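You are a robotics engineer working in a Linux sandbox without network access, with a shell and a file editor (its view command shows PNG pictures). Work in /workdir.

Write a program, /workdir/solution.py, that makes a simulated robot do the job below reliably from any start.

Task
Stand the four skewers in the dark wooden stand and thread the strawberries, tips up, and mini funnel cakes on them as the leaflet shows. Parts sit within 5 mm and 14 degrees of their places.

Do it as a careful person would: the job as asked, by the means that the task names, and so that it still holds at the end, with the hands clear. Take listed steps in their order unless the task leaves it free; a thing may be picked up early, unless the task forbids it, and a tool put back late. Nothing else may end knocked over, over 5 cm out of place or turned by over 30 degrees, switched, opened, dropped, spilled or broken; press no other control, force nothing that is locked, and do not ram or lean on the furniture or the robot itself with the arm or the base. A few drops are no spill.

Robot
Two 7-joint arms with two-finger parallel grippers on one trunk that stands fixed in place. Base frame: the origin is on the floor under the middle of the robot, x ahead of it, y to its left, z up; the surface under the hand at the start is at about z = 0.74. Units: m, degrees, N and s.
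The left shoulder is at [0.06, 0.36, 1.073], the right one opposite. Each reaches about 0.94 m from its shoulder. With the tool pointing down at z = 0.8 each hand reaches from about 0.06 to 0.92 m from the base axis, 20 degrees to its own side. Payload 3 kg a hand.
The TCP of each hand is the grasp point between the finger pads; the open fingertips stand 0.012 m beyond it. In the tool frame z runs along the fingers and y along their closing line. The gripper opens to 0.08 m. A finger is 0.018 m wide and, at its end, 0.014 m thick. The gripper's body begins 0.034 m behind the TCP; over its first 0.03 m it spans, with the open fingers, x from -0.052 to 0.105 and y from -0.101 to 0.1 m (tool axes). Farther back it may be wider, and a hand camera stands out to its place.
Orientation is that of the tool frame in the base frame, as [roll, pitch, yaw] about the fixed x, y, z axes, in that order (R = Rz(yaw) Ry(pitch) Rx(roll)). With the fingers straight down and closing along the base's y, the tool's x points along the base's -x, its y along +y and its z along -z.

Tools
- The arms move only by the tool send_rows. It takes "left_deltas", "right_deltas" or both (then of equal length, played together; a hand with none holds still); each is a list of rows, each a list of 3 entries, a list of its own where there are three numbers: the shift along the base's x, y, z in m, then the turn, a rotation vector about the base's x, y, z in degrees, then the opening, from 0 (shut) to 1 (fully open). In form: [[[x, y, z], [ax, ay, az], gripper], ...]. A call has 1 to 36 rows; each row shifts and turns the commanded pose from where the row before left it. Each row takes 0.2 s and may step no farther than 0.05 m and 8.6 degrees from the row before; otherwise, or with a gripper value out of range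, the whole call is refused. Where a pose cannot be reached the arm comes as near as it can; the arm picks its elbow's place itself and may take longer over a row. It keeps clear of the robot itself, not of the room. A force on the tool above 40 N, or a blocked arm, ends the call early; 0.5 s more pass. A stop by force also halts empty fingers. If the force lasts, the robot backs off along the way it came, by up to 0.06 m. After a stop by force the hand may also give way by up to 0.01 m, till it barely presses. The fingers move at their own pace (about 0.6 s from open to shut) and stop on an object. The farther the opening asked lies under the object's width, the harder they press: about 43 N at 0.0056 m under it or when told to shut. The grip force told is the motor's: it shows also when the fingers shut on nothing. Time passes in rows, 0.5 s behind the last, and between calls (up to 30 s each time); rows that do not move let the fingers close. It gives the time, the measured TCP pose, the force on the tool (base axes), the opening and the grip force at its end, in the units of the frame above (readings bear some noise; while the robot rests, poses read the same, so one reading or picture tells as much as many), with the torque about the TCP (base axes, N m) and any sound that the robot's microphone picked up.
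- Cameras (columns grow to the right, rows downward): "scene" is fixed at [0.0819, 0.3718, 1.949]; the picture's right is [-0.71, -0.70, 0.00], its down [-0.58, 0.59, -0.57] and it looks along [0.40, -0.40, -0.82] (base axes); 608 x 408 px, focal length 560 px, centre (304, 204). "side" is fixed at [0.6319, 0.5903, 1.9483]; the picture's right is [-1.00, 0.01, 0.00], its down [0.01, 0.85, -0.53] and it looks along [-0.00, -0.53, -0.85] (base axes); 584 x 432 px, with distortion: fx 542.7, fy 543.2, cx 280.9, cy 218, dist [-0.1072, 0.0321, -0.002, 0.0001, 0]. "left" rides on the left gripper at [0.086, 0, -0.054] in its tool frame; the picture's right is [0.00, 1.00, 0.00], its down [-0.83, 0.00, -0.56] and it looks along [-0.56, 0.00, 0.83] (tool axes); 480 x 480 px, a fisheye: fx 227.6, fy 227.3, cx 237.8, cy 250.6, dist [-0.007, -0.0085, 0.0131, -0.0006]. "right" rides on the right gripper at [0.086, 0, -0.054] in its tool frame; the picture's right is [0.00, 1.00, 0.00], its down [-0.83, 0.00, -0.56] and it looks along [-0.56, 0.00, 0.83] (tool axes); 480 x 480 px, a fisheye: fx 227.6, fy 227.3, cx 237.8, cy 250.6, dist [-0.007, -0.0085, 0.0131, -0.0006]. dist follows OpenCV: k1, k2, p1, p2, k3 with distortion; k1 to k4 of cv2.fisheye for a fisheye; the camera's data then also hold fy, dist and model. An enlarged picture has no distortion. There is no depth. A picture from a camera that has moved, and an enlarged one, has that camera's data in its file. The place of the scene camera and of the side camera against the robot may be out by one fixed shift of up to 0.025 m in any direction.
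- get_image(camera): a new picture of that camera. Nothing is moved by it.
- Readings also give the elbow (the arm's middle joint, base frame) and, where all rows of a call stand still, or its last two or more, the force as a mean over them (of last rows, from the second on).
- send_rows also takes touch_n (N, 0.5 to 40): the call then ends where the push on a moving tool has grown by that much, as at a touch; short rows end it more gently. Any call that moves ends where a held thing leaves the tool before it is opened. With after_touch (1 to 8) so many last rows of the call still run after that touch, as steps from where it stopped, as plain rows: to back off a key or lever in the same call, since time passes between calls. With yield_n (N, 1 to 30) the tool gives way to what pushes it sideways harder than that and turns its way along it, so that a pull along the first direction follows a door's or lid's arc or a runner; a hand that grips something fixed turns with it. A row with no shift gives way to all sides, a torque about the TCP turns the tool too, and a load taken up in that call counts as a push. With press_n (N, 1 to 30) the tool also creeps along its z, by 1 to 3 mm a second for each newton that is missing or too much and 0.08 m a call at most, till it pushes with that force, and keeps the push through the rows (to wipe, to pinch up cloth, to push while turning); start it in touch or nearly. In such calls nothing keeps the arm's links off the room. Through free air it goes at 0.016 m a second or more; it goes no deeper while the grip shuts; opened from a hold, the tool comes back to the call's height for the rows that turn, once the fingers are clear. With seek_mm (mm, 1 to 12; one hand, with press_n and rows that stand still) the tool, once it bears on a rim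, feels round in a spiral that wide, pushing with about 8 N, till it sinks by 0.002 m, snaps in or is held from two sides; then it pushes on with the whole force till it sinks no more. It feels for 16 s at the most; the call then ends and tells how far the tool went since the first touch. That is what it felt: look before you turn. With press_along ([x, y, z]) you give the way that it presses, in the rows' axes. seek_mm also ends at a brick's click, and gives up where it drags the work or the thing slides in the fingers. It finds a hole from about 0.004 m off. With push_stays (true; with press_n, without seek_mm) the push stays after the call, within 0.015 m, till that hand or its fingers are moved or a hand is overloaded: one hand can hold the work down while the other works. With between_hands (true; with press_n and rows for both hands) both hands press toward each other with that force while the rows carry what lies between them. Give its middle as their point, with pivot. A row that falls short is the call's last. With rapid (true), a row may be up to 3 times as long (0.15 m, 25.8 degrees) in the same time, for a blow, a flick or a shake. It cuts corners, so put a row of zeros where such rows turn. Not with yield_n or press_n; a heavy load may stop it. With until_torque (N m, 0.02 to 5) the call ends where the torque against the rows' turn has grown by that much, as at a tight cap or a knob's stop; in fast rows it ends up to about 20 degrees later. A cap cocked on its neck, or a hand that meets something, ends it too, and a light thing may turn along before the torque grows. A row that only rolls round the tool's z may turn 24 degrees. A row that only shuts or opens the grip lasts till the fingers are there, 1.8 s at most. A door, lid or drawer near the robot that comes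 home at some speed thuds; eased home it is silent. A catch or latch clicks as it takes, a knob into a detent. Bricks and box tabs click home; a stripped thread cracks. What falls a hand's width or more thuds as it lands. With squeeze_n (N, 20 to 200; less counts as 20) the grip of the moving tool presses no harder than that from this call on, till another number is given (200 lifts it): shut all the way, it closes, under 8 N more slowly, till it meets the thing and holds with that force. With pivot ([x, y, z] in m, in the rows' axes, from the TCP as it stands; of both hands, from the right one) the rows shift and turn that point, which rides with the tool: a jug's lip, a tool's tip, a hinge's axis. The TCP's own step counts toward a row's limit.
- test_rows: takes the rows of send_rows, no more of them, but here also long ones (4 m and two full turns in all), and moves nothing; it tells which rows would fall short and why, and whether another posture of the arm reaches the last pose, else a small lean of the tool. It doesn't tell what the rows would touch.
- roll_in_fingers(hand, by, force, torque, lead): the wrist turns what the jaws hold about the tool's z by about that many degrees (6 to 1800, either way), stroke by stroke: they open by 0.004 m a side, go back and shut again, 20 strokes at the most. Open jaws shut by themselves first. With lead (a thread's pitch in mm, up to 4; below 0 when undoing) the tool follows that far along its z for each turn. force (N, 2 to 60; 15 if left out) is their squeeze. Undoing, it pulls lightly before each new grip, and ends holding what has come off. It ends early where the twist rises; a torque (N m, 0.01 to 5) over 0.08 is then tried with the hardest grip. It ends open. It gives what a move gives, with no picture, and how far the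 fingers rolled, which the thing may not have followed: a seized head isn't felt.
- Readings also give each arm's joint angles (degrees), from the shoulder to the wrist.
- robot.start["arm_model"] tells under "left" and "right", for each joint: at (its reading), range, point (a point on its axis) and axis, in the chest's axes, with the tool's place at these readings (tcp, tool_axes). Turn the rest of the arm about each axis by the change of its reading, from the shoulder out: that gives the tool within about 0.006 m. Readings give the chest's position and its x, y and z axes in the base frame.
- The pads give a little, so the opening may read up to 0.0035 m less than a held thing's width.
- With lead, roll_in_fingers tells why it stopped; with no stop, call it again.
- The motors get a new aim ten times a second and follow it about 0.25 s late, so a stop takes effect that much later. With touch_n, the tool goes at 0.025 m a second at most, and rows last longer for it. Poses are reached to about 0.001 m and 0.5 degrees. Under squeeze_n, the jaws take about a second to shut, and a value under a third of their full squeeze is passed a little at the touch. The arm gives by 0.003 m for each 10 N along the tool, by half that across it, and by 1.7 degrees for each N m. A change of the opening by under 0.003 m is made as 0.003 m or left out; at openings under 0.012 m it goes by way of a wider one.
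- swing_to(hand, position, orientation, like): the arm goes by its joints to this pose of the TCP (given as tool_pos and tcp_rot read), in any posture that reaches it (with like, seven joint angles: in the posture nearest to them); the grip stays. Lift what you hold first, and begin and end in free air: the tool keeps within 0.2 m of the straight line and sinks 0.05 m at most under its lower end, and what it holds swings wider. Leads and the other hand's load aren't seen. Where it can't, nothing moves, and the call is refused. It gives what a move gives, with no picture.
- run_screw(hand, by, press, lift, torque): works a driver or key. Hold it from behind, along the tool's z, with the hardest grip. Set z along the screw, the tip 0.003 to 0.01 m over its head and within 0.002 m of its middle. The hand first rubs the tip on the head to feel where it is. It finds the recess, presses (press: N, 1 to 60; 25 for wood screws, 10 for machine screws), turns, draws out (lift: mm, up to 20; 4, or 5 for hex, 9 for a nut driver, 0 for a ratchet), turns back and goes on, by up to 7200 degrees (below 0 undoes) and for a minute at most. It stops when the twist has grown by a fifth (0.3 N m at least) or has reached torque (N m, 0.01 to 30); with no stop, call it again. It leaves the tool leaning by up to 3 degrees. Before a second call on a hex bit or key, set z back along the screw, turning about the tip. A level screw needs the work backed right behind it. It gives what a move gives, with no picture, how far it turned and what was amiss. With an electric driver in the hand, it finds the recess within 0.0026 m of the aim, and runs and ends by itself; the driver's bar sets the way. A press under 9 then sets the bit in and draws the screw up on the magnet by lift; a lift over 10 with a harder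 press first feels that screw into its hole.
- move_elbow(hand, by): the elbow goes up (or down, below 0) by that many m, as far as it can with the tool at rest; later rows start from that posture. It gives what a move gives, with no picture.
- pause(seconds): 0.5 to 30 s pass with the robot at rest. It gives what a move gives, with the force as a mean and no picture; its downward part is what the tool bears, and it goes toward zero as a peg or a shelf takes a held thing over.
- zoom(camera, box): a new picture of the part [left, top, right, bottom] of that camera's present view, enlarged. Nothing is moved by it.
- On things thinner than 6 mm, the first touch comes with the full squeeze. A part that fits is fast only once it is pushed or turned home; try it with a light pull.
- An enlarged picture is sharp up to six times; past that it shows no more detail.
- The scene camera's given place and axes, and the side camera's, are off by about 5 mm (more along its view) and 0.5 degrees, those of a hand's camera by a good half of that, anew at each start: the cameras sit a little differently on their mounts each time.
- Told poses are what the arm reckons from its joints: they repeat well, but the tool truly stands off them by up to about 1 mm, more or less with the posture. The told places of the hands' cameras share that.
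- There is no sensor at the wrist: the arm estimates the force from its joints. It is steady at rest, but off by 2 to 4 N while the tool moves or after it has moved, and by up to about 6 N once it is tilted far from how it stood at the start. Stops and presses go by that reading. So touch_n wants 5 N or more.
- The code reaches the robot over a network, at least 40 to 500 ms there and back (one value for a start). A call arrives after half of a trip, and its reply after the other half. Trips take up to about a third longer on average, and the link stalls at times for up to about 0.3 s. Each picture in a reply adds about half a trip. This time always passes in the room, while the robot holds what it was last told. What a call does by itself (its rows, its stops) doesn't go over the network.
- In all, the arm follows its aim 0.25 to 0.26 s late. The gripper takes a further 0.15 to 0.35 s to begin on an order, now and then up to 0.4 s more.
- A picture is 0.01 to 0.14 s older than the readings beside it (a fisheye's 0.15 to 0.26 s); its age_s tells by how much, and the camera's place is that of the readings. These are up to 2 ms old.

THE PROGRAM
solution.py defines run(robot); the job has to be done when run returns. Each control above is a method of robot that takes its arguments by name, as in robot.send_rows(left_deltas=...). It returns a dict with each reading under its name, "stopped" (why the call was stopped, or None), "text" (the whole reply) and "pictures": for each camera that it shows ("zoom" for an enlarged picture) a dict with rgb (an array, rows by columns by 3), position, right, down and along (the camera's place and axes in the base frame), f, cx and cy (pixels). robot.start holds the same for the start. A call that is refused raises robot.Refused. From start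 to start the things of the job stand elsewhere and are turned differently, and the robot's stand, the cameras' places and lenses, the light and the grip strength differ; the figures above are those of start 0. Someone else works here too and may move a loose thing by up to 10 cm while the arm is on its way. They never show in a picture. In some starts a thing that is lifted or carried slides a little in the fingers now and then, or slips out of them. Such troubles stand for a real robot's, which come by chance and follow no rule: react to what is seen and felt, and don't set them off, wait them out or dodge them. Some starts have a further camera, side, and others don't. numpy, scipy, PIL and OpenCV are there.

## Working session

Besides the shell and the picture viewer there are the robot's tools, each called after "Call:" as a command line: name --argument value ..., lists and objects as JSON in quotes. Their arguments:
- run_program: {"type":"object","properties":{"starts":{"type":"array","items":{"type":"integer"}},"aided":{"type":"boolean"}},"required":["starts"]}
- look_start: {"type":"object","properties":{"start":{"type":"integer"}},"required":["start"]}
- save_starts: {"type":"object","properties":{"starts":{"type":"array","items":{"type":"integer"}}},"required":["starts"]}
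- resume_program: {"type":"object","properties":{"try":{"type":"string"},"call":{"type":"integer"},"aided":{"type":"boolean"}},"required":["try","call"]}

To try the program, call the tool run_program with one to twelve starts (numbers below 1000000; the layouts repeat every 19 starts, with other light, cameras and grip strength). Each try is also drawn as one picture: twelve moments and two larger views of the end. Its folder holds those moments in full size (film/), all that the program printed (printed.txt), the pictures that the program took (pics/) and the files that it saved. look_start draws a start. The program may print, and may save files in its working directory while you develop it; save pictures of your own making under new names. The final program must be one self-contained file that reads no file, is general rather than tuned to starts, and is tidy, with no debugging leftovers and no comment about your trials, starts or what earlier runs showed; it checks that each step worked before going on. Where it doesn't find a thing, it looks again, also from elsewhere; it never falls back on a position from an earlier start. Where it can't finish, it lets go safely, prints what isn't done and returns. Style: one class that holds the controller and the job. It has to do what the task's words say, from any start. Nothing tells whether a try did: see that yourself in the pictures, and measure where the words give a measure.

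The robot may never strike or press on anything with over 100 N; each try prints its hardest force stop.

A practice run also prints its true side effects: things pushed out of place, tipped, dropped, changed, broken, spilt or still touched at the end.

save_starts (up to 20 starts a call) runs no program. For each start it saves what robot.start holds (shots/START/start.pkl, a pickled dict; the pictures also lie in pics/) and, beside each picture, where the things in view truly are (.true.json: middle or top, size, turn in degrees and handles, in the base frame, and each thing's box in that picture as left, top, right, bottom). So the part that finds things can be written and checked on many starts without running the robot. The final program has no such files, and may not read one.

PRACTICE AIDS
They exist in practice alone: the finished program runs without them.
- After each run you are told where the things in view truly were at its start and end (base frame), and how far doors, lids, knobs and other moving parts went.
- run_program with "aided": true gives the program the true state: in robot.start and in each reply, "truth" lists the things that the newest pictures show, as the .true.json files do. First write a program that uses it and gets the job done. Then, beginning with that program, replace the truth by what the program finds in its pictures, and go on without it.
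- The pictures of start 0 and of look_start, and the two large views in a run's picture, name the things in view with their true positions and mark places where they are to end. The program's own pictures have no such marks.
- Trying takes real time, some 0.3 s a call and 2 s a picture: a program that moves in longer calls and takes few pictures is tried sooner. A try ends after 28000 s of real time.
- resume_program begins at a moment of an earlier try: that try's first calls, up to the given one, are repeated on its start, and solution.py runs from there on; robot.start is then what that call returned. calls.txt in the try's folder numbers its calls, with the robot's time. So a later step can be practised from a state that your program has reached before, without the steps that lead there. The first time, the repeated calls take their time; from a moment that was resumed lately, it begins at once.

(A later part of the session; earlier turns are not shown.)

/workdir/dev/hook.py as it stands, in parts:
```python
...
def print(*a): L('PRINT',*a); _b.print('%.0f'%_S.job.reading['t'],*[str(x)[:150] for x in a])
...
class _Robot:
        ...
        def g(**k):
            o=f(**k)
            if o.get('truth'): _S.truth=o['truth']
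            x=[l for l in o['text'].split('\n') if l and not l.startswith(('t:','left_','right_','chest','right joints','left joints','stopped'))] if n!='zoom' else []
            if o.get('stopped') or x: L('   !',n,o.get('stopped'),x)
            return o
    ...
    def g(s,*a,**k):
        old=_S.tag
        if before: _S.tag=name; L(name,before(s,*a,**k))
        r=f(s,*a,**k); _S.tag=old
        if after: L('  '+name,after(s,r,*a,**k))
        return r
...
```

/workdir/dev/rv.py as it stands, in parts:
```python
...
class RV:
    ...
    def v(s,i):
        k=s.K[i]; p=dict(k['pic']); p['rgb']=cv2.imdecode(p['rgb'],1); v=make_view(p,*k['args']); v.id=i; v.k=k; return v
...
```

Call:
run_program --starts '[38,40,41,45,46,52]' --aided true

```text
start 38: the program ran to its end; ended at 651 s after 494 calls; force stops 0; side effects: none; picture: runs/015_start38/film.png
truly, at the start (base frame, m): bamboo skewer middle [0.6, -0.075, 0.818], turned -90.0 degrees; cored strawberry middle [0.533, 0.02, 0.763], turned -136.0 degrees; mini funnel cake middle [0.516, -0.332, 0.748], turned -106.0 degrees; cored strawberry middle [0.621, 0.041, 0.769], turned 99.0 degrees; bamboo skewer middle [0.6, -0.145, 0.818], turned -90.0 degrees; mini funnel cake middle [0.588, -0.445, 0.76], turned -175.0 degrees; cored strawberry middle [0.64, 0.246, 0.769], turned -172.0 degrees; mini funnel cake middle [0.652, -0.533, 0.76], turned -157.0 degrees; bamboo skewer middle [0.6, -0.215, 0.818], turned -90.0 degrees; mini funnel cake middle [0.666, -0.423, 0.76], turned 102.0 degrees; cored strawberry middle [0.842, 0.081, 0.769], turned 72.0 degrees; mini funnel cake middle [0.843, -0.496, 0.76], turned -36.0 degrees; bamboo skewer middle [0.6, -0.285, 0.818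], turned -90.0 degrees; cored strawberry middle [0.683, 0.046, 0.769], turned -7.0 degrees; mini funnel cake middle [0.737, -0.597, 0.76], turned -48.0 degrees; cored strawberry middle [0.767, 0.141, 0.769], turned -138.0 degrees
truly, at the end (base frame, m): bamboo skewer middle [0.74, -0.066, 0.828], turned -98.0 degrees; cored strawberry middle [0.533, 0.02, 0.763], turned -136.0 degrees; mini funnel cake middle [0.49, -0.237, 0.748], turned -104.0 degrees; cored strawberry middle [0.621, 0.041, 0.769], turned 99.0 degrees; bamboo skewer middle [0.74, -0.142, 0.828], turned -79.0 degrees; mini funnel cake middle [0.589, -0.445, 0.76], turned -175.0 degrees; cored strawberry middle [0.64, 0.246, 0.769], turned -172.0 degrees; mini funnel cake middle [0.652, -0.533, 0.76], turned -157.0 degrees; bamboo skewer middle [0.74, -0.218, 0.828], turned -78.0 degrees; mini funnel cake middle [0.74, -0.14, 0.806], turned 123.0 degrees; cored strawberry middle [0.842, 0.081, 0.769], turned 72.0 degrees; mini funnel cake middle [0.74, -0.219, 0.806], turned -14.0 degrees; bamboo skewer middle [0.74, -0.294, 0.828], turned -115.0 degrees; cored strawberry middle [0.74, -0.066, 0.815], turned 18.0 degrees; mini funnel cake middle [0.737, -0.597, 0.76], turned -48.0 degrees; cored strawberry middle [0.767, 0.141, 0.769], turned -138.0 degrees
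247 berry for place 1: the berry is not seen between the fingers
421 cake for place 3: the cake has moved
460 cake for place 3: the left arm stopped: it fell short
541 cake for place 3: the cake is not seen between the fingers
650 berry for place 4: the right arm stopped: it fell short

  File "solution.py", line 588, in travel
    self.move(hand, self.route(hand, (place, axes)), 0.03 if hand.held else 0.045)
    ~~~~~~~~~^^^^^^^^^^^^^^^^^^^^^^^^^^^^^^^^^^^^^^^^^^^^^^^^^^^^^^^^^^^^^^^^^^^^^
  File "solution.py", line 1185, in _move
    try: return _mvv(s,h,wp,*a,**k)
                ~~~~^^^^^^^^^^^^^^^
  File "solution.py", line 550, in move
    raise Trouble(f"the {hand.name} arm stopped: {stopped or 'it fell short'}")
<run_path>.Trouble: the right arm stopped: it fell short

start 40: the program ran to its end; ended at 1178 s after 882 calls; force stops 0; side effects: skewer berry broken; picture: runs/015_start40/film.png
truly, at the start (base frame, m): bamboo skewer middle [0.55, 0.025, 0.818], turned -90.0 degrees; cored strawberry middle [0.485, 0.178, 0.763], turned 59.0 degrees; mini funnel cake middle [0.463, -0.22, 0.748], turned 159.0 degrees; cored strawberry middle [0.477, 0.082, 0.757], turned -48.0 degrees; bamboo skewer middle [0.55, -0.045, 0.818], turned -90.0 degrees; mini funnel cake middle [0.602, -0.373, 0.76], turned -23.0 degrees; cored strawberry middle [0.603, 0.366, 0.763], turned -56.0 degrees; mini funnel cake middle [0.609, -0.522, 0.756], turned 65.0 degrees; bamboo skewer middle [0.55, -0.115, 0.818], turned -90.0 degrees; mini funnel cake middle [0.72, -0.308, 0.76], turned -100.0 degrees; cored strawberry middle [0.767, 0.326, 0.769], turned -56.0 degrees; mini funnel cake middle [0.774, -0.43, 0.76], turned -64.0 degrees; bamboo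 skewer middle [0.55, -0.185, 0.818], turned -90.0 degrees; cored strawberry middle [0.624, 0.217, 0.769], turned 155.0 degrees; mini funnel cake middle [0.708, -0.52, 0.757], turned 67.0 degrees; cored strawberry middle [0.7, 0.169, 0.769], turned -17.0 degrees
truly, at the end (base frame, m): bamboo skewer middle [0.69, 0.034, 0.828], turned -111.0 degrees; cored strawberry middle [0.691, -0.117, 0.831], turned -52.0 degrees; mini funnel cake middle [0.69, -0.116, 0.806], turned 107.0 degrees; cored strawberry middle [0.69, -0.194, 0.815], turned -161.0 degrees; bamboo skewer middle [0.69, -0.042, 0.828], turned -113.0 degrees; mini funnel cake middle [0.69, 0.033, 0.84], turned 0.0 degrees; cored strawberry middle [0.603, 0.367, 0.763], turned -57.0 degrees; mini funnel cake middle [0.609, -0.522, 0.756], turned 65.0 degrees; bamboo skewer middle [0.69, -0.118, 0.828], turned -105.0 degrees; mini funnel cake middle [0.691, -0.044, 0.806], turned -86.0 degrees; cored strawberry middle [0.69, 0.034, 0.865], turned -75.0 degrees; mini funnel cake middle [0.69, -0.195, 0.84], turned -31.0 degrees; bamboo skewer middle [0.69, -0.194, 0.828], turned -74.0 degrees; cored strawberry middle [0.691, -0.043, 0.831], turned 139.0 degrees; mini funnel cake middle [0.528, 0.105, 0.76], turned 90.0 degrees; cored strawberry middle [0.689, 0.034, 0.815], turned -32.0 degrees
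375 cake for place 3: the cake is not seen between the fingers
614 cake for place 1: the cake is not seen between the fingers
1074 cake for place 2: the cake has slid in the fingers
1162 cake for place 2: the left arm stopped: it fell short
^
  File "solution.py", line 588, in travel
    self.move(hand, self.route(hand, (place, axes)), 0.03 if hand.held else 0.045)
    ~~~~~~~~~^^^^^^^^^^^^^^^^^^^^^^^^^^^^^^^^^^^^^^^^^^^^^^^^^^^^^^^^^^^^^^^^^^^^^
  File "solution.py", line 1185, in _move
    try: return _mvv(s,h,wp,*a,**k)
                ~~~~^^^^^^^^^^^^^^^
  File "solution.py", line 550, in move
    raise Trouble(f"the {hand.name} arm stopped: {stopped or 'it fell short'}")
<run_path>.Trouble: the left arm stopped: it fell short

start 41: the program ran to its end; ended at 502 s after 415 calls; force stops 0; side effects: none; picture: runs/015_start41/film.png
truly, at the start (base frame, m): bamboo skewer middle [0.55, 0.075, 0.818], turned -90.0 degrees; cored strawberry middle [0.592, 0.445, 0.756], turned -7.0 degrees; mini funnel cake middle [0.472, -0.238, 0.748], turned 162.0 degrees; cored strawberry middle [0.558, 0.166, 0.769], turned -137.0 degrees; bamboo skewer middle [0.55, 0.005, 0.818], turned -90.0 degrees; mini funnel cake middle [0.573, -0.35, 0.76], turned -94.0 degrees; cored strawberry middle [0.582, 0.29, 0.769], turned 159.0 degrees; mini funnel cake middle [0.592, -0.487, 0.748], turned -79.0 degrees; bamboo skewer middle [0.55, -0.065, 0.818], turned -90.0 degrees; mini funnel cake middle [0.608, -0.246, 0.76], turned 80.0 degrees; cored strawberry middle [0.733, 0.371, 0.769], turned 167.0 degrees; mini funnel cake middle [0.78, -0.38, 0.76], turned 33.0 degrees; bamboo skewer middle [0.55, -0.135, 0.818], turned -90.0 degrees; cored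 strawberry middle [0.652, 0.308, 0.769], turned 33.0 degrees; mini funnel cake middle [0.78, -0.273, 0.76], turned -48.0 degrees; cored strawberry middle [0.659, 0.38, 0.769], turned 17.0 degrees
truly, at the end (base frame, m): bamboo skewer middle [0.69, 0.084, 0.828], turned -89.0 degrees; cored strawberry middle [0.592, 0.445, 0.756], turned -7.0 degrees; mini funnel cake middle [0.472, -0.238, 0.748], turned 162.0 degrees; cored strawberry middle [0.558, 0.166, 0.769], turned -137.0 degrees; bamboo skewer middle [0.69, 0.008, 0.828], turned -101.0 degrees; mini funnel cake middle [0.573, -0.35, 0.76], turned -94.0 degrees; cored strawberry middle [0.582, 0.29, 0.769], turned 159.0 degrees; mini funnel cake middle [0.592, -0.487, 0.748], turned -79.0 degrees; bamboo skewer middle [0.69, -0.068, 0.828], turned -103.0 degrees; mini funnel cake middle [0.691, 0.008, 0.806], turned 102.0 degrees; cored strawberry middle [0.733, 0.371, 0.769], turned 167.0 degrees; mini funnel cake middle [0.78, -0.38, 0.76], turned 33.0 degrees; bamboo skewer middle [0.69, -0.144, 0.828], turned -75.0 degrees; cored strawberry middle [0.689, 0.084, 0.815], turned 86.0 degrees; mini funnel cake middle [0.57, -0.22, 0.76], turned 42.0 degrees; cored strawberry middle [0.659, 0.38, 0.769], turned 17.0 degrees
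309 cake for place 3: the cake has moved
397 cake for place 3: the cake did not go over the tip
477 cake for place 3: the cake has slid in the fingers

  File "solution.py", line 588, in travel
    self.move(hand, self.route(hand, (place, axes)), 0.03 if hand.held else 0.045)
    ~~~~~~~~~^^^^^^^^^^^^^^^^^^^^^^^^^^^^^^^^^^^^^^^^^^^^^^^^^^^^^^^^^^^^^^^^^^^^^
  File "solution.py", line 1185, in _move
    try: return _mvv(s,h,wp,*a,**k)
                ~~~~^^^^^^^^^^^^^^^
  File "solution.py", line 550, in move
    raise Trouble(f"the {hand.name} arm stopped: {stopped or 'it fell short'}")
<run_path>.Trouble: the right arm stopped: it fell short

start 45: the program ran to its end; ended at 1174 s after 816 calls; force stops 0; side effects: none; picture: runs/015_start45/film.png
truly, at the start (base frame, m): bamboo skewer middle [0.6, 0.025, 0.818], turned -90.0 degrees; cored strawberry middle [0.585, 0.101, 0.769], turned 165.0 degrees; mini funnel cake middle [0.522, -0.245, 0.748], turned -61.0 degrees; cored strawberry middle [0.519, 0.13, 0.757], turned -108.0 degrees; bamboo skewer middle [0.6, -0.045, 0.818], turned -90.0 degrees; mini funnel cake middle [0.646, -0.426, 0.76], turned -18.0 degrees; cored strawberry middle [0.649, 0.267, 0.769], turned -62.0 degrees; mini funnel cake middle [0.624, -0.522, 0.756], turned 3.0 degrees; bamboo skewer middle [0.6, -0.115, 0.818], turned -90.0 degrees; mini funnel cake middle [0.736, -0.348, 0.76], turned 81.0 degrees; cored strawberry middle [0.707, 0.395, 0.756], turned 0.0 degrees; mini funnel cake middle [0.843, -0.371, 0.76], turned 127.0 degrees; bamboo skewer middle [0.6, -0.185, 0.818], turned -90.0 degrees; cored strawberry middle [0.748, 0.181, 0.769], turned 9.0 degrees; mini funnel cake middle [0.734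, -0.439, 0.76], turned -109.0 degrees; cored strawberry middle [0.822, 0.294, 0.769], turned -44.0 degrees
truly, at the end (base frame, m): bamboo skewer middle [0.74, 0.034, 0.828], turned -51.0 degrees; cored strawberry middle [0.74, -0.194, 0.815], turned 113.0 degrees; mini funnel cake middle [0.741, -0.117, 0.806], turned -3.0 degrees; cored strawberry middle [0.74, -0.041, 0.831], turned -38.0 degrees; bamboo skewer middle [0.74, -0.042, 0.828], turned -129.0 degrees; mini funnel cake middle [0.576, -0.359, 0.76], turned -7.0 degrees; cored strawberry middle [0.741, 0.034, 0.865], turned -80.0 degrees; mini funnel cake middle [0.624, -0.522, 0.756], turned 3.0 degrees; bamboo skewer middle [0.74, -0.118, 0.828], turned -104.0 degrees; mini funnel cake middle [0.739, -0.042, 0.806], turned 106.0 degrees; cored strawberry middle [0.707, 0.395, 0.756], turned 0.0 degrees; mini funnel cake middle [0.74, 0.034, 0.84], turned 128.0 degrees; bamboo skewer middle [0.74, -0.194, 0.828], turned -105.0 degrees; cored strawberry middle [0.74, 0.033, 0.815], turned 5.0 degrees; mini funnel cake middle [0.739, -0.193, 0.84], turned -84.0 degrees; cored strawberry middle [0.74, -0.118, 0.831], turned -48.0 degrees
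272 berry for place 1: the berry is not seen between the fingers
733 berry for place 3: the berry has slid in the fingers
952 berry for place 1: there is no free way to take the berry
1000 berry for place 1: the berry has moved
1157 cake for place 2: the right arm stopped: it fell short

  File "solution.py", line 588, in travel
    self.move(hand, self.route(hand, (place, axes)), 0.03 if hand.held else 0.045)
    ~~~~~~~~~^^^^^^^^^^^^^^^^^^^^^^^^^^^^^^^^^^^^^^^^^^^^^^^^^^^^^^^^^^^^^^^^^^^^^
  File "solution.py", line 1185, in _move
    try: return _mvv(s,h,wp,*a,**k)
                ~~~~^^^^^^^^^^^^^^^
  File "solution.py", line 550, in move
    raise Trouble(f"the {hand.name} arm stopped: {stopped or 'it fell short'}")
<run_path>.Trouble: the right arm stopped: it fell short

start 46: the program ran to its end; ended at 1020 s after 630 calls; force stops 0; side effects: none; picture: runs/015_start46/film.png
truly, at the start (base frame, m): bamboo skewer middle [0.55, -0.125, 0.818], turned -90.0 degrees; cored strawberry middle [0.604, 0.079, 0.769], turned 176.0 degrees; mini funnel cake middle [0.507, -0.441, 0.76], turned -32.0 degrees; cored strawberry middle [0.457, -0.011, 0.756], turned -100.0 degrees; bamboo skewer middle [0.55, -0.195, 0.818], turned -90.0 degrees; mini funnel cake middle [0.556, -0.516, 0.76], turned -90.0 degrees; cored strawberry middle [0.601, 0.181, 0.769], turned 134.0 degrees; mini funnel cake middle [0.582, -0.675, 0.755], turned 55.0 degrees; bamboo skewer middle [0.55, -0.265, 0.818], turned -90.0 degrees; mini funnel cake middle [0.684, -0.512, 0.76], turned 126.0 degrees; cored strawberry middle [0.629, 0.024, 0.769], turned 170.0 degrees; mini funnel cake middle [0.788, -0.54, 0.76], turned 31.0 degrees; bamboo skewer middle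 [0.55, -0.335, 0.818], turned -90.0 degrees; cored strawberry middle [0.79, 0.029, 0.769], turned -150.0 degrees; mini funnel cake middle [0.724, -0.622, 0.76], turned 162.0 degrees; cored strawberry middle [0.69, 0.087, 0.769], turned 50.0 degrees
truly, at the end (base frame, m): bamboo skewer middle [0.69, -0.116, 0.828], turned -93.0 degrees; cored strawberry middle [0.604, 0.079, 0.769], turned 176.0 degrees; mini funnel cake middle [0.691, -0.193, 0.806], turned -52.0 degrees; cored strawberry middle [0.68, 0.025, 0.768], turned -120.0 degrees; bamboo skewer middle [0.69, -0.192, 0.828], turned -125.0 degrees; mini funnel cake middle [0.556, -0.516, 0.76], turned -90.0 degrees; cored strawberry middle [0.601, 0.181, 0.769], turned 134.0 degrees; mini funnel cake middle [0.582, -0.676, 0.755], turned 55.0 degrees; bamboo skewer middle [0.69, -0.344, 0.828], turned -116.0 degrees; mini funnel cake middle [0.689, -0.269, 0.806], turned 149.0 degrees; cored strawberry middle [0.526, 0.118, 0.769], turned 169.0 degrees; mini funnel cake middle [0.788, -0.54, 0.76], turned 31.0 degrees; bamboo skewer middle [0.69, -0.268, 0.828], turned -117.0 degrees; cored strawberry middle [0.79, 0.029, 0.769], turned -150.0 degrees; mini funnel cake middle [0.724, -0.622, 0.76], turned 162.0 degrees; cored strawberry middle [0.689, -0.115, 0.815], turned 44.0 degrees
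141 skewer for place 3: the skewer's outline is not clear
348 berry for place 1: the berry has slid in the fingers
444 berry for place 1: the berry has slid in the fingers
994 berry for place 4: the berry could not be made ready

  File "solution.py", line 588, in travel
    self.move(hand, self.route(hand, (place, axes)), 0.03 if hand.held else 0.045)
    ~~~~~~~~~^^^^^^^^^^^^^^^^^^^^^^^^^^^^^^^^^^^^^^^^^^^^^^^^^^^^^^^^^^^^^^^^^^^^^
  File "solution.py", line 1185, in _move
    try: return _mvv(s,h,wp,*a,**k)
                ~~~~^^^^^^^^^^^^^^^
  File "solution.py", line 550, in move
    raise Trouble(f"the {hand.name} arm stopped: {stopped or 'it fell short'}")
<run_path>.Trouble: the right arm stopped: it fell short

start 52: the program ran to its end; ended at 1075 s after 883 calls; force stops 0; side effects: none; picture: runs/015_start52/film.png
truly, at the start (base frame, m): bamboo skewer middle [0.55, 0.075, 0.818], turned -90.0 degrees; cored strawberry middle [0.594, 0.443, 0.756], turned -35.0 degrees; mini funnel cake middle [0.559, -0.214, 0.76], turned 30.0 degrees; cored strawberry middle [0.52, 0.136, 0.769], turned 70.0 degrees; bamboo skewer middle [0.55, 0.005, 0.818], turned -90.0 degrees; mini funnel cake middle [0.582, -0.36, 0.76], turned -13.0 degrees; cored strawberry middle [0.57, 0.194, 0.769], turned 90.0 degrees; mini funnel cake middle [0.605, -0.449, 0.76], turned -120.0 degrees; bamboo skewer middle [0.55, -0.065, 0.818], turned -90.0 degrees; mini funnel cake middle [0.785, -0.284, 0.76], turned -2.0 degrees; cored strawberry middle [0.679, 0.231, 0.769], turned -147.0 degrees; mini funnel cake middle [0.725, -0.356, 0.76], turned -105.0 degrees; bamboo skewer middle [0.55, -0.135, 0.818], turned -90.0 degrees; cored strawberry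 middle [0.774, 0.215, 0.769], turned 143.0 degrees; mini funnel cake middle [0.783, -0.449, 0.76], turned -55.0 degrees; cored strawberry middle [0.687, 0.298, 0.769], turned -44.0 degrees
truly, at the end (base frame, m): bamboo skewer middle [0.69, 0.084, 0.828], turned -55.0 degrees; cored strawberry middle [0.572, 0.368, 0.769], turned 20.0 degrees; mini funnel cake middle [0.691, 0.007, 0.806], turned 44.0 degrees; cored strawberry middle [0.69, -0.145, 0.815], turned 40.0 degrees; bamboo skewer middle [0.69, 0.008, 0.828], turned -68.0 degrees; mini funnel cake middle [0.69, -0.145, 0.84], turned -1.0 degrees; cored strawberry middle [0.691, 0.084, 0.865], turned 78.0 degrees; mini funnel cake middle [0.527, -0.236, 0.76], turned -97.0 degrees; bamboo skewer middle [0.69, -0.068, 0.828], turned -81.0 degrees; mini funnel cake middle [0.69, -0.067, 0.806], turned 53.0 degrees; cored strawberry middle [0.69, 0.083, 0.815], turned -153.0 degrees; mini funnel cake middle [0.689, 0.084, 0.84], turned 1.0 degrees; bamboo skewer middle [0.69, -0.144, 0.828], turned -74.0 degrees; cored strawberry middle [0.69, 0.008, 0.831], turned 71.0 degrees; mini funnel cake middle [0.69, 0.007, 0.856], turned 12.0 degrees; cored strawberry middle [0.69, -0.067, 0.831], turned -75.0 degrees
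725 berry for place 1: the berry has slid in the fingers
773 berry for place 1: there is no free way to take the berry
834 berry for place 1: the berry is not seen between the fingers
1035 cake for place 3: the right arm stopped: it fell short
1075 cake for place 3: the left arm stopped: it fell short
^
  File "solution.py", line 588, in travel
    self.move(hand, self.route(hand, (place, axes)), 0.03 if hand.held else 0.045)
    ~~~~~~~~~^^^^^^^^^^^^^^^^^^^^^^^^^^^^^^^^^^^^^^^^^^^^^^^^^^^^^^^^^^^^^^^^^^^^^
  File "solution.py", line 1185, in _move
    try: return _mvv(s,h,wp,*a,**k)
                ~~~~^^^^^^^^^^^^^^^
  File "solution.py", line 550, in move
    raise Trouble(f"the {hand.name} arm stopped: {stopped or 'it fell short'}")
<run_path>.Trouble: the left arm stopped: it fell short
```

```bash
cd /workdir && grep -h MOVEFAIL runs/015*/log.txt | sed 's/array//g; s/np.float64//g; s/\([0-9]\.[0-9]\)[0-9]\{5,\}/\1/g' | cut -c1-330; grep -h -m1 MOVEFAIL runs/015_start38/log.txt | cut -c330-; grep -h '   ! ' runs/015*/log.txt | cut -c8-170 | sed 's/[-0-9.]\+/N/g' | sort | uniq -c | sort -rn | head -20
```

```text
 460.5 MOVEFAIL left [ 448. -316.  930.] (([0., 0., 0.]), (1.4e-14), (105.1)) at [ 459.  -301.7  928.7] (([-0. ,  0.1,  0. ]), (0.0), (103.9)) [44.1, 54.3, 25.6, 60.4, -21.9, 69.8, 67.6] [0.1, 0.2, -0.5] t angles: [44.1, 54.3, 25.6, 60.4, -21.9, 69.8, 67.6] ; left_elbow: [0.2508, 0.1261, 1.1971] ; left hand out of reach, approac
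 649.8 MOVEFAIL right [640.  40. 930.] (([0., 0., 0.]), (0.0), (79.5)) at [641.   35.3 932.7] (([ 0.2, -0.1,  0. ]), (-0.3), (79.6)) [163.7, -83.6, -87.8, 83.5, -83.9, 92.6, 67.8] [0.9, 0.8, 0.0] _tcp_rot: [-180.0, -0.1, 180.0] ; left_force: [1.5, -0.7, -0.2] ; left_ft_torque: [0.17, 0.18, 0.01] ; left_grip_width: 0.0799 ; left_
 650.8 MOVEFAIL right [ 718.7 -194.9  970. ] (([0., 0., 0.]), (0.0), (59.0)) at [640.8  35.5 932.9] (([ 0.2, -0.1,  0. ]), (-0.2), (79.5)) [163.7, -83.6, -87.8, 83.6, -83.9, 92.6, 67.8] [0.8, 0.6, 0.0] les: [-5.6, -32.6, -24.1, 151.1, -14.7, 60.1, -18.8] ; left_elbow: [-0.049, 0.383, 1.3799] ; right_tool_pos: [0.6408, 0.0355, 0.
1162.2 MOVEFAIL left [689.4 -42.7 950.5] (([0.9, 0.2, 0. ]), (-79.9), (2.3)) at [660.4 -17.1 951.7] (([0.6, 0.2, 0. ]), (-78.9), (1.8)) [163.6, -76.8, -92.4, 80.3, -76.7, 90.4, -15.4] [-1.1, -0.6, -0.1] 6.8, -92.4, 80.3, -76.7, 90.4, -15.4] ; left_elbow: [0.3788, 0.3679, 1.141] ; left hand out of reach, approached as far as the 
1177.4 MOVEFAIL left [709.2 -42.1 970. ] (([0., 0., 0.]), (0.0), (76.7)) at [684.5   1.2 971. ] (([0.2, 0.4, 0. ]), (-0.1), (74.7)) [163.9, -74.8, -93.1, 75.7, -74.3, 91.2, 59.2] [-1.0, -1.7, 1.7] -74.8, -93.1, 75.7, -74.3, 91.2, 59.2] ; left_elbow: [0.377, 0.366, 1.1508] ; left hand out of reach, approached as far as the arm ca
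 502.2 MOVEFAIL right [ 540. -100. 1040.] (([0., 0., 0.]), (0.0), (73.4)) at [ 542.2 -103.4 1043. ] (([ 0.1, -0.2,  0. ]), (0.0), (73.0)) [32.5, 1.3, -4.5, 121.3, 0.1, 57.2, 28.0] [1.3, -0.8, 1.5] eft_tcp_rot: [-180.0, 0.0, -179.9] ; left_force: [-0.7, -0.3, 0.3] ; left_ft_torque: [0.22, -0.12, 0.12] ; left_grip_width: 0.08 ; le
1156.8 MOVEFAIL right [739.4 -41.  950.2] (([ 0.2, -0.1,  0. ]), (70.0), (0.1)) at [740.  -50.6 951.3] (([ 0.2, -0.2,  0. ]), (68.9), (0.4)) [163.7, -80.7, -90.3, 67.5, -81.3, 93.1, -17.5] [-0.2, 0.7, 0.4] 9.6, -0.6, 151.3, -0.3, 58.1, -30.6] ; left_elbow: [-0.0128, 0.3179, 1.3888] ; right_tool_pos: [0.74, -0.0506, 0.9513] ; rig
1174.3 MOVEFAIL right [759.3 -41.  970. ] (([0., 0., 0.]), (0.0), (69.5)) at [748.3 -64.2 970.4] (([ 0.3, -0.1,  0. ]), (-0.0), (68.3)) [163.5, -79.7, -89.2, 65.5, -80.8, 94.7, 49.6] [0.0, 0.8, -1.4] : [-30.2, -29.5, -0.7, 151.3, -0.3, 58.1, -30.6] ; left_elbow: [-0.0128, 0.3191, 1.389] ; right_tool_pos: [0.7483, -0.0642, 0.9704
1019.9 MOVEFAIL right [ 540. -300. 1040.] (([0., 0., 0.]), (0.0), (52.1)) at [ 539.  -305.2 1039.9] (([-0.,  0.,  0.]), (-0.1), (51.6)) [125.7, 17.6, -121.7, 133.3, 17.8, 57.4, -6.9] [0.2, 1.2, 1.4] 9, 0.1, -180.0] ; left_force: [1.4, 0.4, -1.0] ; left_ft_torque: [-0.07, 0.35, -0.06] ; left_grip_width: 0.0597 ; left_grip_force: 
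1035.2 MOVEFAIL right [690.2 -68.9 950. ] (([-0.,  0.,  0.]), (69.9), (0.2)) at [687.8 -66.9 954. ] (([-0.1, -0.1,  0. ]), (70.2), (0.1)) [54.3, 37.7, -36.7, 89.8, 24.6, 60.8, -59.0] [0.3, 0.9, 1.5] 180.0] ; left_force: [-2.1, 0.7, 1.7] ; left_ft_torque: [-0.02, -0.36, -0.11] ; left_grip_width: 0.0795 ; left_grip_force: 0.1 ; le
1074.6 MOVEFAIL left [ 486. -138.  930.] (([0., 0., 0.]), (0.0), (94.4)) at [ 498.2  -96.5 1040.5] (([0.1, 0. , 0. ]), (5.0e-11), (91.1)) [163.8, -54.8, -93.6, 97.8, -55.3, 82.7, 78.1] [-0.6, -1.2, -0.1] -93.6, 97.8, -55.3, 82.7, 78.1] ; left_elbow: [0.3339, 0.354, 1.2511] ; left hand out of reach, approached as far as the arm c
1075.4 MOVEFAIL left [ 630.3 -168.4  970. ] (([0., 0., 0.]), (-2.8e-14), (87.8)) at [ 498.8  -96.7 1040.8] (([0.1, 0. , 0. ]), (5.0e-11), (91.1)) [163.8, -58.9, -90.7, 97.3, -59.2, 85.7, 79.6] [-0.9, 1.0, 0.1] 3.8, -58.9, -90.7, 97.3, -59.2, 85.7, 79.6] ; left_elbow: [0.3441, 0.3568, 1.2351] ; left hand out of reach, approached 
 -21.9, 69.8, 67.6] ; left_elbow: [0.2508, 0.1261, 1.1971] ; left hand out of reach, approached as far as the arm can: row 3 (row 3: the arm would meet the other arm; short by 0.018 m and 0.0 degrees) ; right_tool_pos: [0.4196, -0.4419, 1.0515] ; right_tcp_rot: [179.9, 0.1, 180.0] ; right_force: [0.2, 1.9, 2.2] ; right_ft_torque: [-0.26, 0.14, -0.13] ; right_grip_width: 0.0796 ; right_grip_force: 0.0 ; right_joint angles: [42.3, -48.1, -49.8, 149.5, -37.0, 70.4, 18.0] ; right_elbow: [-0.0448, -0.5409, 1.324] ; left joints allow a turn about the tool's z of: [290.0, -60.0] ; chest position: [-0.0001, -0.0, 1.073] ; chest axes: [[1.0, -0.0001, 0.0], [0.0001, 1.0, 0.0], [0.0, 0.0, 1.0]]
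      3    ! send_rows stopped in row N (right hand): the force on the tool changed by as much as was asked; the commanded pose now lies on the row's line, as far along a
      3    ! send_rows None ['left hand out of reach, approached as far as the arm can: row N (row N: joint N at its end (N is at the shoulder); short by N m and N d
      2    ! send_rows None ['right hand out of reach, approached as far as the arm can: row N (row N: joint N at its end (N is at the shoulder); short by N m and N 
      2    ! send_rows None ['heard: thud']
      1    ! send_rows stopped in row N (left hand): the force on the tool changed by as much as was asked; the commanded pose now lies on the row's line, as far along as
      1    ! send_rows None ['right hand out of reach, approached as far as the arm can: row N (row N: joint N at its end (N is at the shoulder); short by N m and N
      1    ! send_rows None ['left hand out of reach, approached as far as the arm can: row N (row N: the arm would meet the other arm; short by N m and N degrees)']
      1    ! send_rows None ['left hand out of reach, approached as far as the arm can: row N (row N: joint N at its end (N is at the shoulder); short by N m and N
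```

```bash
cd /workdir && cat > dev/tr.sh <<'EOF'
#!/bin/bash
# context of troubles: tr.sh GLOB N
for f in runs/$1/log.txt; do echo "== $f"; grep -v 'MOVEFAIL\|stopped in row' $f | grep -B${2:-4} "PRINT.*\(${3:-.}\)" | sed 's/  */ /g; s/\[ /[/g; s/ \]/]/g; s/ g[01]\.[0-9]*//; s/array//' | cut -c1-175; done
EOF
chmod +x dev/tr.sh; dev/tr.sh '015*' 4 'not seen\|slid\|over the tip' | grep -v 'grip (\| thread $'
```

```text
== runs/015_start38/log.txt
 242.8 held 85 berry[1.3 0.1 14.3] ax[-0.3 -0. -57.3] m0.91 first 0.91 d [0.5 0.1 0.] gf 0.5 w 0.0382 err[0.3 -0.5 0.3] tilt 0
 242.8 ! send_rows None ['heard: thud']
 247.4 held 86 berry[-3.6 0.1 17.1] ax[19.2 -0. -54.] m0.29 first 0.26 d [0.9 0. 3.8] gf 0.2 w 0.0378 err[27.2 -75.8 181.3] tilt 0
 247.4 PRINT berry for place 1: the berry is not seen between the fingers
--
 538.8 grip 20 53.2/53.3:0.1 0.0 0.0 0.1 56.3/56.5:0.0 52.5/52.6:0.1 0.1 0.0 0.0 55.6/55.4:0.1 51.4/51.8:1.5 1.0 0.7 1.8
 538.8 held 161 cake[0.4 0. 14.9] ax[0.4 -0. -57.3] m0.55 first 0.55 d [0.3 0. -0.] gf 1.8 w 0.0518 err[0.2 1.2 0.] tilt 0
 540.8 held 162 cake[-5.1 0. 9.5] ax[20.4 -0.1 -53.5] m0.26 first 0.16 d [-2.7 -0. -4.9] gf 0.1 w 0.0515 err[1.2 1.6 34.5] tilt 0
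 540.8 PRINT cake for place 3: the cake is not seen between the fingers
== runs/015_start40/log.txt
 369.1 held 112 cake[0.3 0. 13.7] ax[0.6 0. -57.3] m0.56 first 0.56 d [0.2 0. -0.] gf 0.6 w 0.0505 err[2.2 -0.3 0.1] tilt 0
 370.9 held 113 cake[0.4 0. 13.7] ax[0.7 0.1 -57.3] m0.47 first 0.47 d [0.2 -0. 0.] gf 1.4 w 0.0505 err[1.8 -0.2 0.6] tilt 0
 375.2 held 114 cake[0.4 0. 17.6] ax[0.9 0.1 -57.3] m0.23 first 0.16 d [0. 0. 3.9] gf 0.1 w 0.0502 err[1.1 -74.6 135.3] tilt 0
 375.2 PRINT cake for place 3: the cake is not seen between the fingers
--
 607.0 held 166 cake[0.1 0.1 13.9] ax[0.2 -0.1 -57.3] m0.74 first 0.74 d [0.1 0. 0.] gf 1.6 w 0.0513 err[0.5 0.6 0.1] tilt 0
 608.9 held 167 cake[0.1 0.1 13.9] ax[0.2 -0.2 -57.3] m0.71 first 0.71 d [-0. 0. 0.] gf 1.6 w 0.0513 err[0.5 0.4 0.4] tilt 0
 614.2 held 168 cake[3.7 0.1 20.3] ax[-18.7 -0.2 -54.2] m0.32 first 0.05 d [1. -0. 6.8] gf 0.1 w 0.0508 err[-0.9 77.9 131.9] tilt 0
 614.2 PRINT cake for place 1: the cake is not seen between the fingers
--
1066.2 held 262 cake[-1.7 -0.1 14.2] ax[9. 0. -56.6] m0.74 first 0.74 d [1.9 -0.1 0.1] gf 0.6 w 0.051 err[0.7 -0.3 1.1] tilt 22
1068.2 held 263 cake[-1.4 -0.1 14.6] ax[8.9 0.1 -56.6] m0.76 first 0.76 d [0.3 -0.1 0.5] gf 1.9 w 0.0513 err[1. -0.4 0.8] tilt 22
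1074.1 held 264 cake[-1.1 -0.2 19.4] ax[8.1 0.2 -56.7] m0.76 first 0.24 d [0.2 -0. 4.8] gf 0.4 w 0.051 err[1.1 0.5 -0.2] tilt 0
1074.1 PRINT cake for place 2: the cake has slid in the fingers
== runs/015_start41/log.txt
 393.6 held 130 cake[-0.6 0. 13.4] ax[0.6 -0. -57.3] m0.42 first 0.42 d [0.1 0. 0.1] gf 0.9 w 0.0508 err[1.4 2. 0.2] tilt 1
 393.6 fit [130] skewer[691.4 -67.3 762.] ax[0. 0. 57.3] m0.60 moved [1.1 0.1 0.] err[1.4 0.7 0.] tilt 0
 397.1 held 131 cake[4.1 0. 8.6] ax[-18.5 -0. -54.2] m0.51 first 0.44 d [2. -0. -4.4] gf 1.0 w 0.0508 err[0.6 0. 4.7] tilt 1
 397.1 PRINT cake for place 3: the cake did not go over the tip
--
 475.5 grip 20 52.4/52.4:0.0 0.1 0.0 0.1 55.4/55.4:0.1 51.4/51.4:0.0 0.1 0.0 0.2 54.4/54.5:0.1 50.5/50.9:1.6 1.7 1.7 1.8
 475.5 held 149 cake[-0.2 -0. 15.] ax[-0.2 0. -57.3] m0.61 first 0.61 d [-0.8 -0. -0.] gf 1.8 w 0.0509 err[1.3 2.1 -0.] tilt 0
 477.3 held 150 cake[5.4 -0. 10.2] ax[-19.4 0.1 -53.9] m0.59 first 0.52 d [2.9 -0. -4.3] gf 1.3 w 0.0509 err[-0.3 -1.1 4.3] tilt 0
 477.3 PRINT cake for place 3: the cake has slid in the fingers
== runs/015_start45/log.txt
 268.2 held 85 berry[-0.3 0.1 14.2] ax[0. -0. -57.3] m0.93 first 0.93 d [-0.5 0.1 0.5] gf 0.6 w 0.0365 err[0.4 -0.7 -0.3] tilt 0
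 268.2 ! send_rows None ['heard: thud']
 271.9 held 86 berry[-0.5 0.1 22.4] ax[0.1 0. -57.3] m0.42 first 0.29 d [-0.2 0. 8.2] gf 0.1 w 0.0362 err[1.9 1.7 130.5] tilt 0
 271.9 PRINT berry for place 1: the berry is not seen between the fingers
--
 731.1 grip 15 38.1/38.1:0.1 0.2 0.0 0.0 41.1/41.0:0.0 37.0/37.3:0.6 0.4 0.5 0.3 40.3/40.2:0.1 36.2/36.7:1.4 1.5 1.1 1.1
 731.1 held 174 berry[5.7 -0. 15.2] ax[-19.9 0. -53.7] m0.94 first 0.94 d [0.5 -0. 0.] gf 1.1 w 0.0367 err[0.9 -0.4 0.1] tilt 0
 733.4 held 175 berry[8.5 -0. 8.4] ax[-36.7 0. -44.] m0.56 first 0.44 d [-2.3 0. -3.8] gf 0.1 w 0.0362 err[1.1 -0.9 34.2] tilt 0
 733.4 PRINT berry for place 3: the berry has slid in the fingers
== runs/015_start46/log.txt
 340.6 held 99 berry[0.7 0.1 12.9] ax[0.2 0.1 -57.3] m0.91 first 0.91 d [0.7 0.1 0.] gf 0.9 w 0.0372 err[-0.8 0.1 0.4] tilt 0
 343.1 held 100 berry[0.5 0.1 13.7] ax[0.4 0. -57.3] m0.84 first 0.84 d [-0.1 0. 0.8] gf 0.4 w 0.0372 err[-0.9 0.6 -0.2] tilt 0
 347.5 held 101 berry[-2.4 0.1 10.2] ax[19.8 0. -53.8] m0.86 first 0.73 d [2.8 0. -2.5] gf 0.6 w 0.0372 err[-1.8 -2.6 2.4] tilt 0
 347.5 PRINT berry for place 1: the berry has slid in the fingers
--
 436.7 held 119 berry[0.6 -0. 12.8] ax[-0. 0. -57.3] m0.94 first 0.94 d [0.5 -0. 0.] gf 1.0 w 0.0376 err[-0.1 0. 0.4] tilt 0
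 439.2 held 120 berry[0.7 -0. 13.2] ax[0.1 0.1 -57.3] m0.91 first 0.91 d [0.2 0. 0.4] gf 0.8 w 0.0376 err[-0.8 0. 0.5] tilt 0
 443.7 held 121 berry[-2. 0. 10.] ax[19.7 0.1 -53.8] m0.86 first 0.64 d [3.1 0.1 -2.2] gf 1.2 w 0.0376 err[-1.1 -2.8 1.7] tilt 0
 443.7 PRINT berry for place 1: the berry has slid in the fingers
== runs/015_start52/log.txt
 723.5 grip 5 42.5/42.0:0.0 38.0/38.0:0.1 0.3 0.9 0.9
 723.5 held 208 berry[-13. 0. -5.8] ax[52. -0. 24.] m0.74 first 0.74 d [0.2 0. -0.] gf 0.9 w 0.038 err[-0.1 -3.3 -1.5] tilt 105
 725.2 held 209 berry[-16.5 0.1 10.8] ax[57.1 -0. 4.6] m0.64 first 0.37 d [-2. 0.1 10.8] gf 0.7 w 0.038 err[0.1 5.4 11.7] tilt 172
 725.2 PRINT berry for place 1: the berry has slid in the fingers
--
 829.2 held 242 berry[-0.3 0.1 14.1] ax[0.3 0.1 -57.3] m0.95 first 0.95 d [-0.1 0.1 0.] gf 0.6 w 0.0372 err[0.3 -0.2 0.2] tilt 0
 830.9 held 243 berry[-0.3 0.1 14.4] ax[0.2 0.1 -57.3] m0.95 first 0.95 d [-0.1 0. 0.3] gf 0.8 w 0.0372 err[-0.1 -0.4 -0.1] tilt 0
 834.3 held 244 berry[0.2 0.1 10.7] ax[0.1 0.1 -57.3] m0.42 first 0.25 d [0.5 -0. -3.7] gf 0.0 w 0.037 err[-2.6 4.2 141.6] tilt 0
 834.3 PRINT berry for place 1: the berry is not seen between the fingers
```

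```bash
cd /workdir && cat > dev/gr.py <<'EOF'
import sys,glob,re
for f in sorted(glob.glob(f'/workdir/runs/{sys.argv[1]}*/log.txt')):
    L=open(f).read().split('\n'); out=[]
    for i,l in enumerate(L):
        if re.search(r'  grip \d+ ',l) and ' 0.0/' not in l:
            seq=re.findall(r'([\d.]+)/([\d.]+):([\d.]+) ([\d.]+) ([\d.]+) ([\d.]+)(?= |$)',l)[-2:]
            s=' '.join('%s>%s:%.1f'%(a,b,(float(d)+float(e)+float(g))/3) for a,b,c,d,e,g in seq)
            nxt=[]
            for m in L[i+1:]:
                if 'held ' in m: nxt.append(re.search(r'gf ([\d.]+)',m).group(1)+('!' if max(abs(float(x)) for x in (re.search(r'err\[(.*?)\]',m) or re.search('(0)','0')).group(1).split())>12 else ''))
                if 'let_go' in m or 'empty' in m: break
            out.append(f"{l.split()[0][:-2]} {s} [{' '.join(nxt)}]")
    print(f.split('/')[-2],' | '.join(out))
EOF
python3 dev/gr.py 015
```

```text
015_start38 240 38.8>38.9:0.1 37.8>38.2:0.7 [0.0 0.5 0.2!] | 312 38.1>38.2:0.0 37.0>37.4:1.0 [1.2 1.0 1.3 0.8] | 385 51.8>51.8:0.4 51.1>51.1:0.8 [0.9 1.2 0.9 1.6] | 538 52.5>52.6:0.0 51.4>51.8:1.2 [1.8 0.1!] | 619 52.2>51.8:0.0 51.1>51.5:1.1 [0.9 1.0 0.8 1.3]
015_start40 233 37.6>37.8:0.1 36.8>37.0:0.7 [1.1 0.8 1.5 1.1] | 294 52.4>52.4:0.1 51.6>51.8:1.5 [1.4 1.9 0.1 0.3] | 369 50.5>48.3:0.1 50.3>50.2:1.3 [0.6 1.4 0.1!] | 464 51.6>51.6:0.1 50.5>50.5:1.8 [1.8 1.4 1.9 2.0] | 519 38.1>38.1:0.1 37.0>37.3:0.5 [0.0 0.4 0.9 0.4] | 607 51.6>51.6:0.1 50.8>51.3:1.6 [1.6 1.6 0.1!] | 696 51.4>51.3:0.1 50.3>50.8:2.0 [2.5 1.7 1.8 1.8] | 766 37.3>37.3:0.1 36.2>36.5:0.6 [0.8 0.5 0.8 0.6] | 847 35.4>35.6:0.4 34.6>35.1:1.4 [1.3 1.2 1.5 1.4] | 909 51.9>52.1:0.2 51.1>51.3:1.7 [1.3 2.0 1.7 0.9] | 990 37.0>37.0:0.3 36.0>36.5:1.3 [1.4 1.2 1.6 1.5] | 1066 51.6>51.6:0.5 50.8>51.0:0.9 [0.6 1.9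 0.4] | 1156 51.1>51.0:0.0 50.0>50.5:1.8 [1.7 1.7]
015_start41 211 38.0>38.0:0.4 37.0>37.3:1.3 [1.1 1.1 1.3 1.1] | 275 51.5>51.6:0.3 50.6>51.2:2.1 [2.1 2.2 2.2 2.1] | 387 51.5>51.6:0.0 50.6>50.8:0.9 [0.9 0.8 0.9 1.0] | 475 51.4>51.4:0.1 50.5>50.9:1.7 [1.8 1.3]
015_start45 266 37.0>37.0:0.2 36.2>36.5:1.4 [1.4 0.6 0.1!] | 336 51.9>52.1:0.0 51.1>51.6:1.5 [1.2 1.6 1.0 1.3] | 404 51.6>51.8:0.6 50.8>51.6:1.5 [1.5 1.8 1.6 1.9] | 464 38.9>38.9:0.1 37.8>38.1:1.0 [1.3 0.3 0.9 0.8] | 569 51.1>51.0:0.1 50.0>50.5:1.3 [0.9 1.6 1.5 1.8] | 663 34.6>34.8:0.1 33.8>34.0:0.6 [0.7 0.9 0.5 0.8] | 731 37.0>37.3:0.4 36.2>36.7:1.2 [1.1 0.1!] | 824 36.8>36.7:0.0 35.7>35.1:3.5 [3.2 3.3 3.7 3.7] | 894 52.2>52.1:0.1 51.1>51.8:1.5 [1.4 1.5 1.3 1.4] | 1075 38.1>38.1:0.0 37.0>37.3:1.0 [1.0 0.6 0.4 0.3] | 1149 51.6>51.8:0.4 50.8>51.3:1.4 [2.0 1.3]
015_start46 340 38.2>38.0:0.1 37.0>37.2:0.8 [0.9 0.4 0.6] | 436 38.2>38.0:0.4 37.0>37.6:0.8 [1.0 0.8 1.2] | 539 37.4>37.6:0.0 36.7>37.2:0.9 [0.6 0.9 0.3 0.7] | 616 51.9>52.1:0.0 51.1>51.3:1.2 [1.5 0.8 0.7 0.6] | 699 51.1>51.3:0.8 50.3>50.9:1.8 [1.4 2.1 2.5 2.3] | 775 38.2>38.0:0.2 37.0>37.6:0.9 [0.9 1.1] | 828 38.6>38.8:0.0 37.4>37.6:0.5 [1.2 1.5] | 877 38.6>38.4:0.0 37.4>37.6:0.8 [0.8 0.8] | 932 37.8>38.0:0.4 37.0>37.6:0.7 [0.1 0.8] | 981 38.6>38.8:0.1 37.4>37.6:0.5 [0.6 0.4]
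015_start52 223 38.0>38.0:0.0 37.0>37.5:0.8 [0.9 1.1 1.1 0.5] | 288 52.0>52.0:0.0 51.0>51.5:1.2 [1.7 1.0 1.3 0.9] | 352 51.0>51.0:0.1 50.0>50.5:1.5 [1.0 1.6 1.4 1.8] | 400 38.8>38.7:0.0 37.8>38.0:0.5 [0.8 0.0 0.3 1.0] | 483 52.0>52.0:0.0 51.0>51.7:1.6 [1.6 2.2 1.5 1.8] | 542 37.0>37.0:0.0 36.0>36.5:1.1 [1.1 0.8 0.9 0.8] | 595 38.0>38.0:0.1 37.0>37.0:0.7 [0.9 0.5 0.7 0.4] | 659 51.5>52.0:0.7 51.0>51.5:1.7 [1.7 1.8 1.0 2.1] | 723 38.0>38.0:0.7 [0.9 0.7] | 829 38.0>38.0:0.0 37.0>37.2:0.6 [0.6 0.8 0.0!] | 900 37.5>37.5:0.1 36.5>36.5:0.6 [0.7 1.2 0.5 0.7] | 961 51.5>51.5:0.1 50.5>49.0:1.3 [1.3 1.6 1.8 1.9] | 1028 51.0>51.5:0.9 50.5>51.0:1.1 [0.7 1.5]
```

```bash
cd /workdir && cat > dev/drop.py <<'EOF'
from rv import *
def tr(k): return np.array([t['centre']+[t['tilt']/1000] for t in k['truth'] if 'skewer' not in t['name']])
for run,i in [a.split(':') for a in sys.argv[1:]]:
    R=RV(run); i=int(i); a,b=R.v(i-1),R.v(i)
    A=tr(R.K[i-2]); later=[j for j in R.K if j>i and R.K[j]['tag']=='survey'][5]
    B=np.vstack([tr(R.K[j]) for j in range(i,later+1) if R.K[j]['truth']]); A=np.vstack([tr(R.K[j]) for j in range(1,i-1) if R.K[j]['truth']])
    new=np.unique(np.array([p for p in B if np.linalg.norm(A[:,:3]-p[:3],axis=1).min()>0.002]).round(3),axis=0)
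    y=lambda v:np.degrees(np.arctan2(v.tool[1,1],v.tool[0,1]))-90
    print(run,i,'from',a.tcp*1000,'%.0f'%y(a),'to',b.tcp*1000,'%.0f'%y(b),'lies',new*1000)
EOF
python3 dev/drop.py 015_start38:86 015_start38:162 015_start40:114 015_start40:168 015_start45:86 015_start45:175 015_start52:244; grep -B3 -A2 'stopped in row' runs/015_start40/log.txt | cut -c1-200; grep -h 'heard' runs/015*/log.txt | cut -c1-100
```

```text
015_start38 86 from [682.3  45.1 796.6] -205 to [738.  -66.8 951.4] 70 lies [[710.   7. 769.   0.]]
015_start38 162 from [ 588.5 -444.6  766.9] 37 to [ 588.4 -444.7  796.5] 37 lies []
015_start40 114 from [ 465.3 -220.2  784.3] -1 to [ 691.4 -118.   950.9] 70 lies [[ 622. -105.  760.  180.]]
015_start40 168 from [ 602.6 -372.5  796.3] 45 to [689.3  35.  950.6] 80 lies [[583.  -8. 760.   0.]]
015_start45 86 from [748.2 181.5 795.9] -58 to [741.6  35.1 950.9] -70 lies [[ 522. -245.  777.    0.]
 [ 585.  101.  799.    0.]
 [ 736. -348.  790.    0.]
 [ 739. -194.  903.    0.]
 [ 739. -120.  945.    0.]
 [ 739.  -43.  806.    0.]
 [ 739.  -43.  893.    0.]
 [ 740. -195.  954.    0.]
 [ 740. -193.  815.    0.]
 [ 740. -118.  894.    0.]
 [ 740.  -43.  944.    0.]
 [ 740.   33.  815.    0.]
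 [ 741. -117.  806.    0.]]
015_start45 175 from [650.  267.5 768.3] -55 to [649.7 267.6 798. ] -55 lies [[643. 259. 769.   0.]]
015_start52 244 from [570.6 194.8 796.3] -65 to [687.4  86.9 950.3] -70 lies [[568. 199. 769.   0.]]
 242.8    ! send_rows None ['heard: thud']
 268.2    ! send_rows None ['heard: thud']
```

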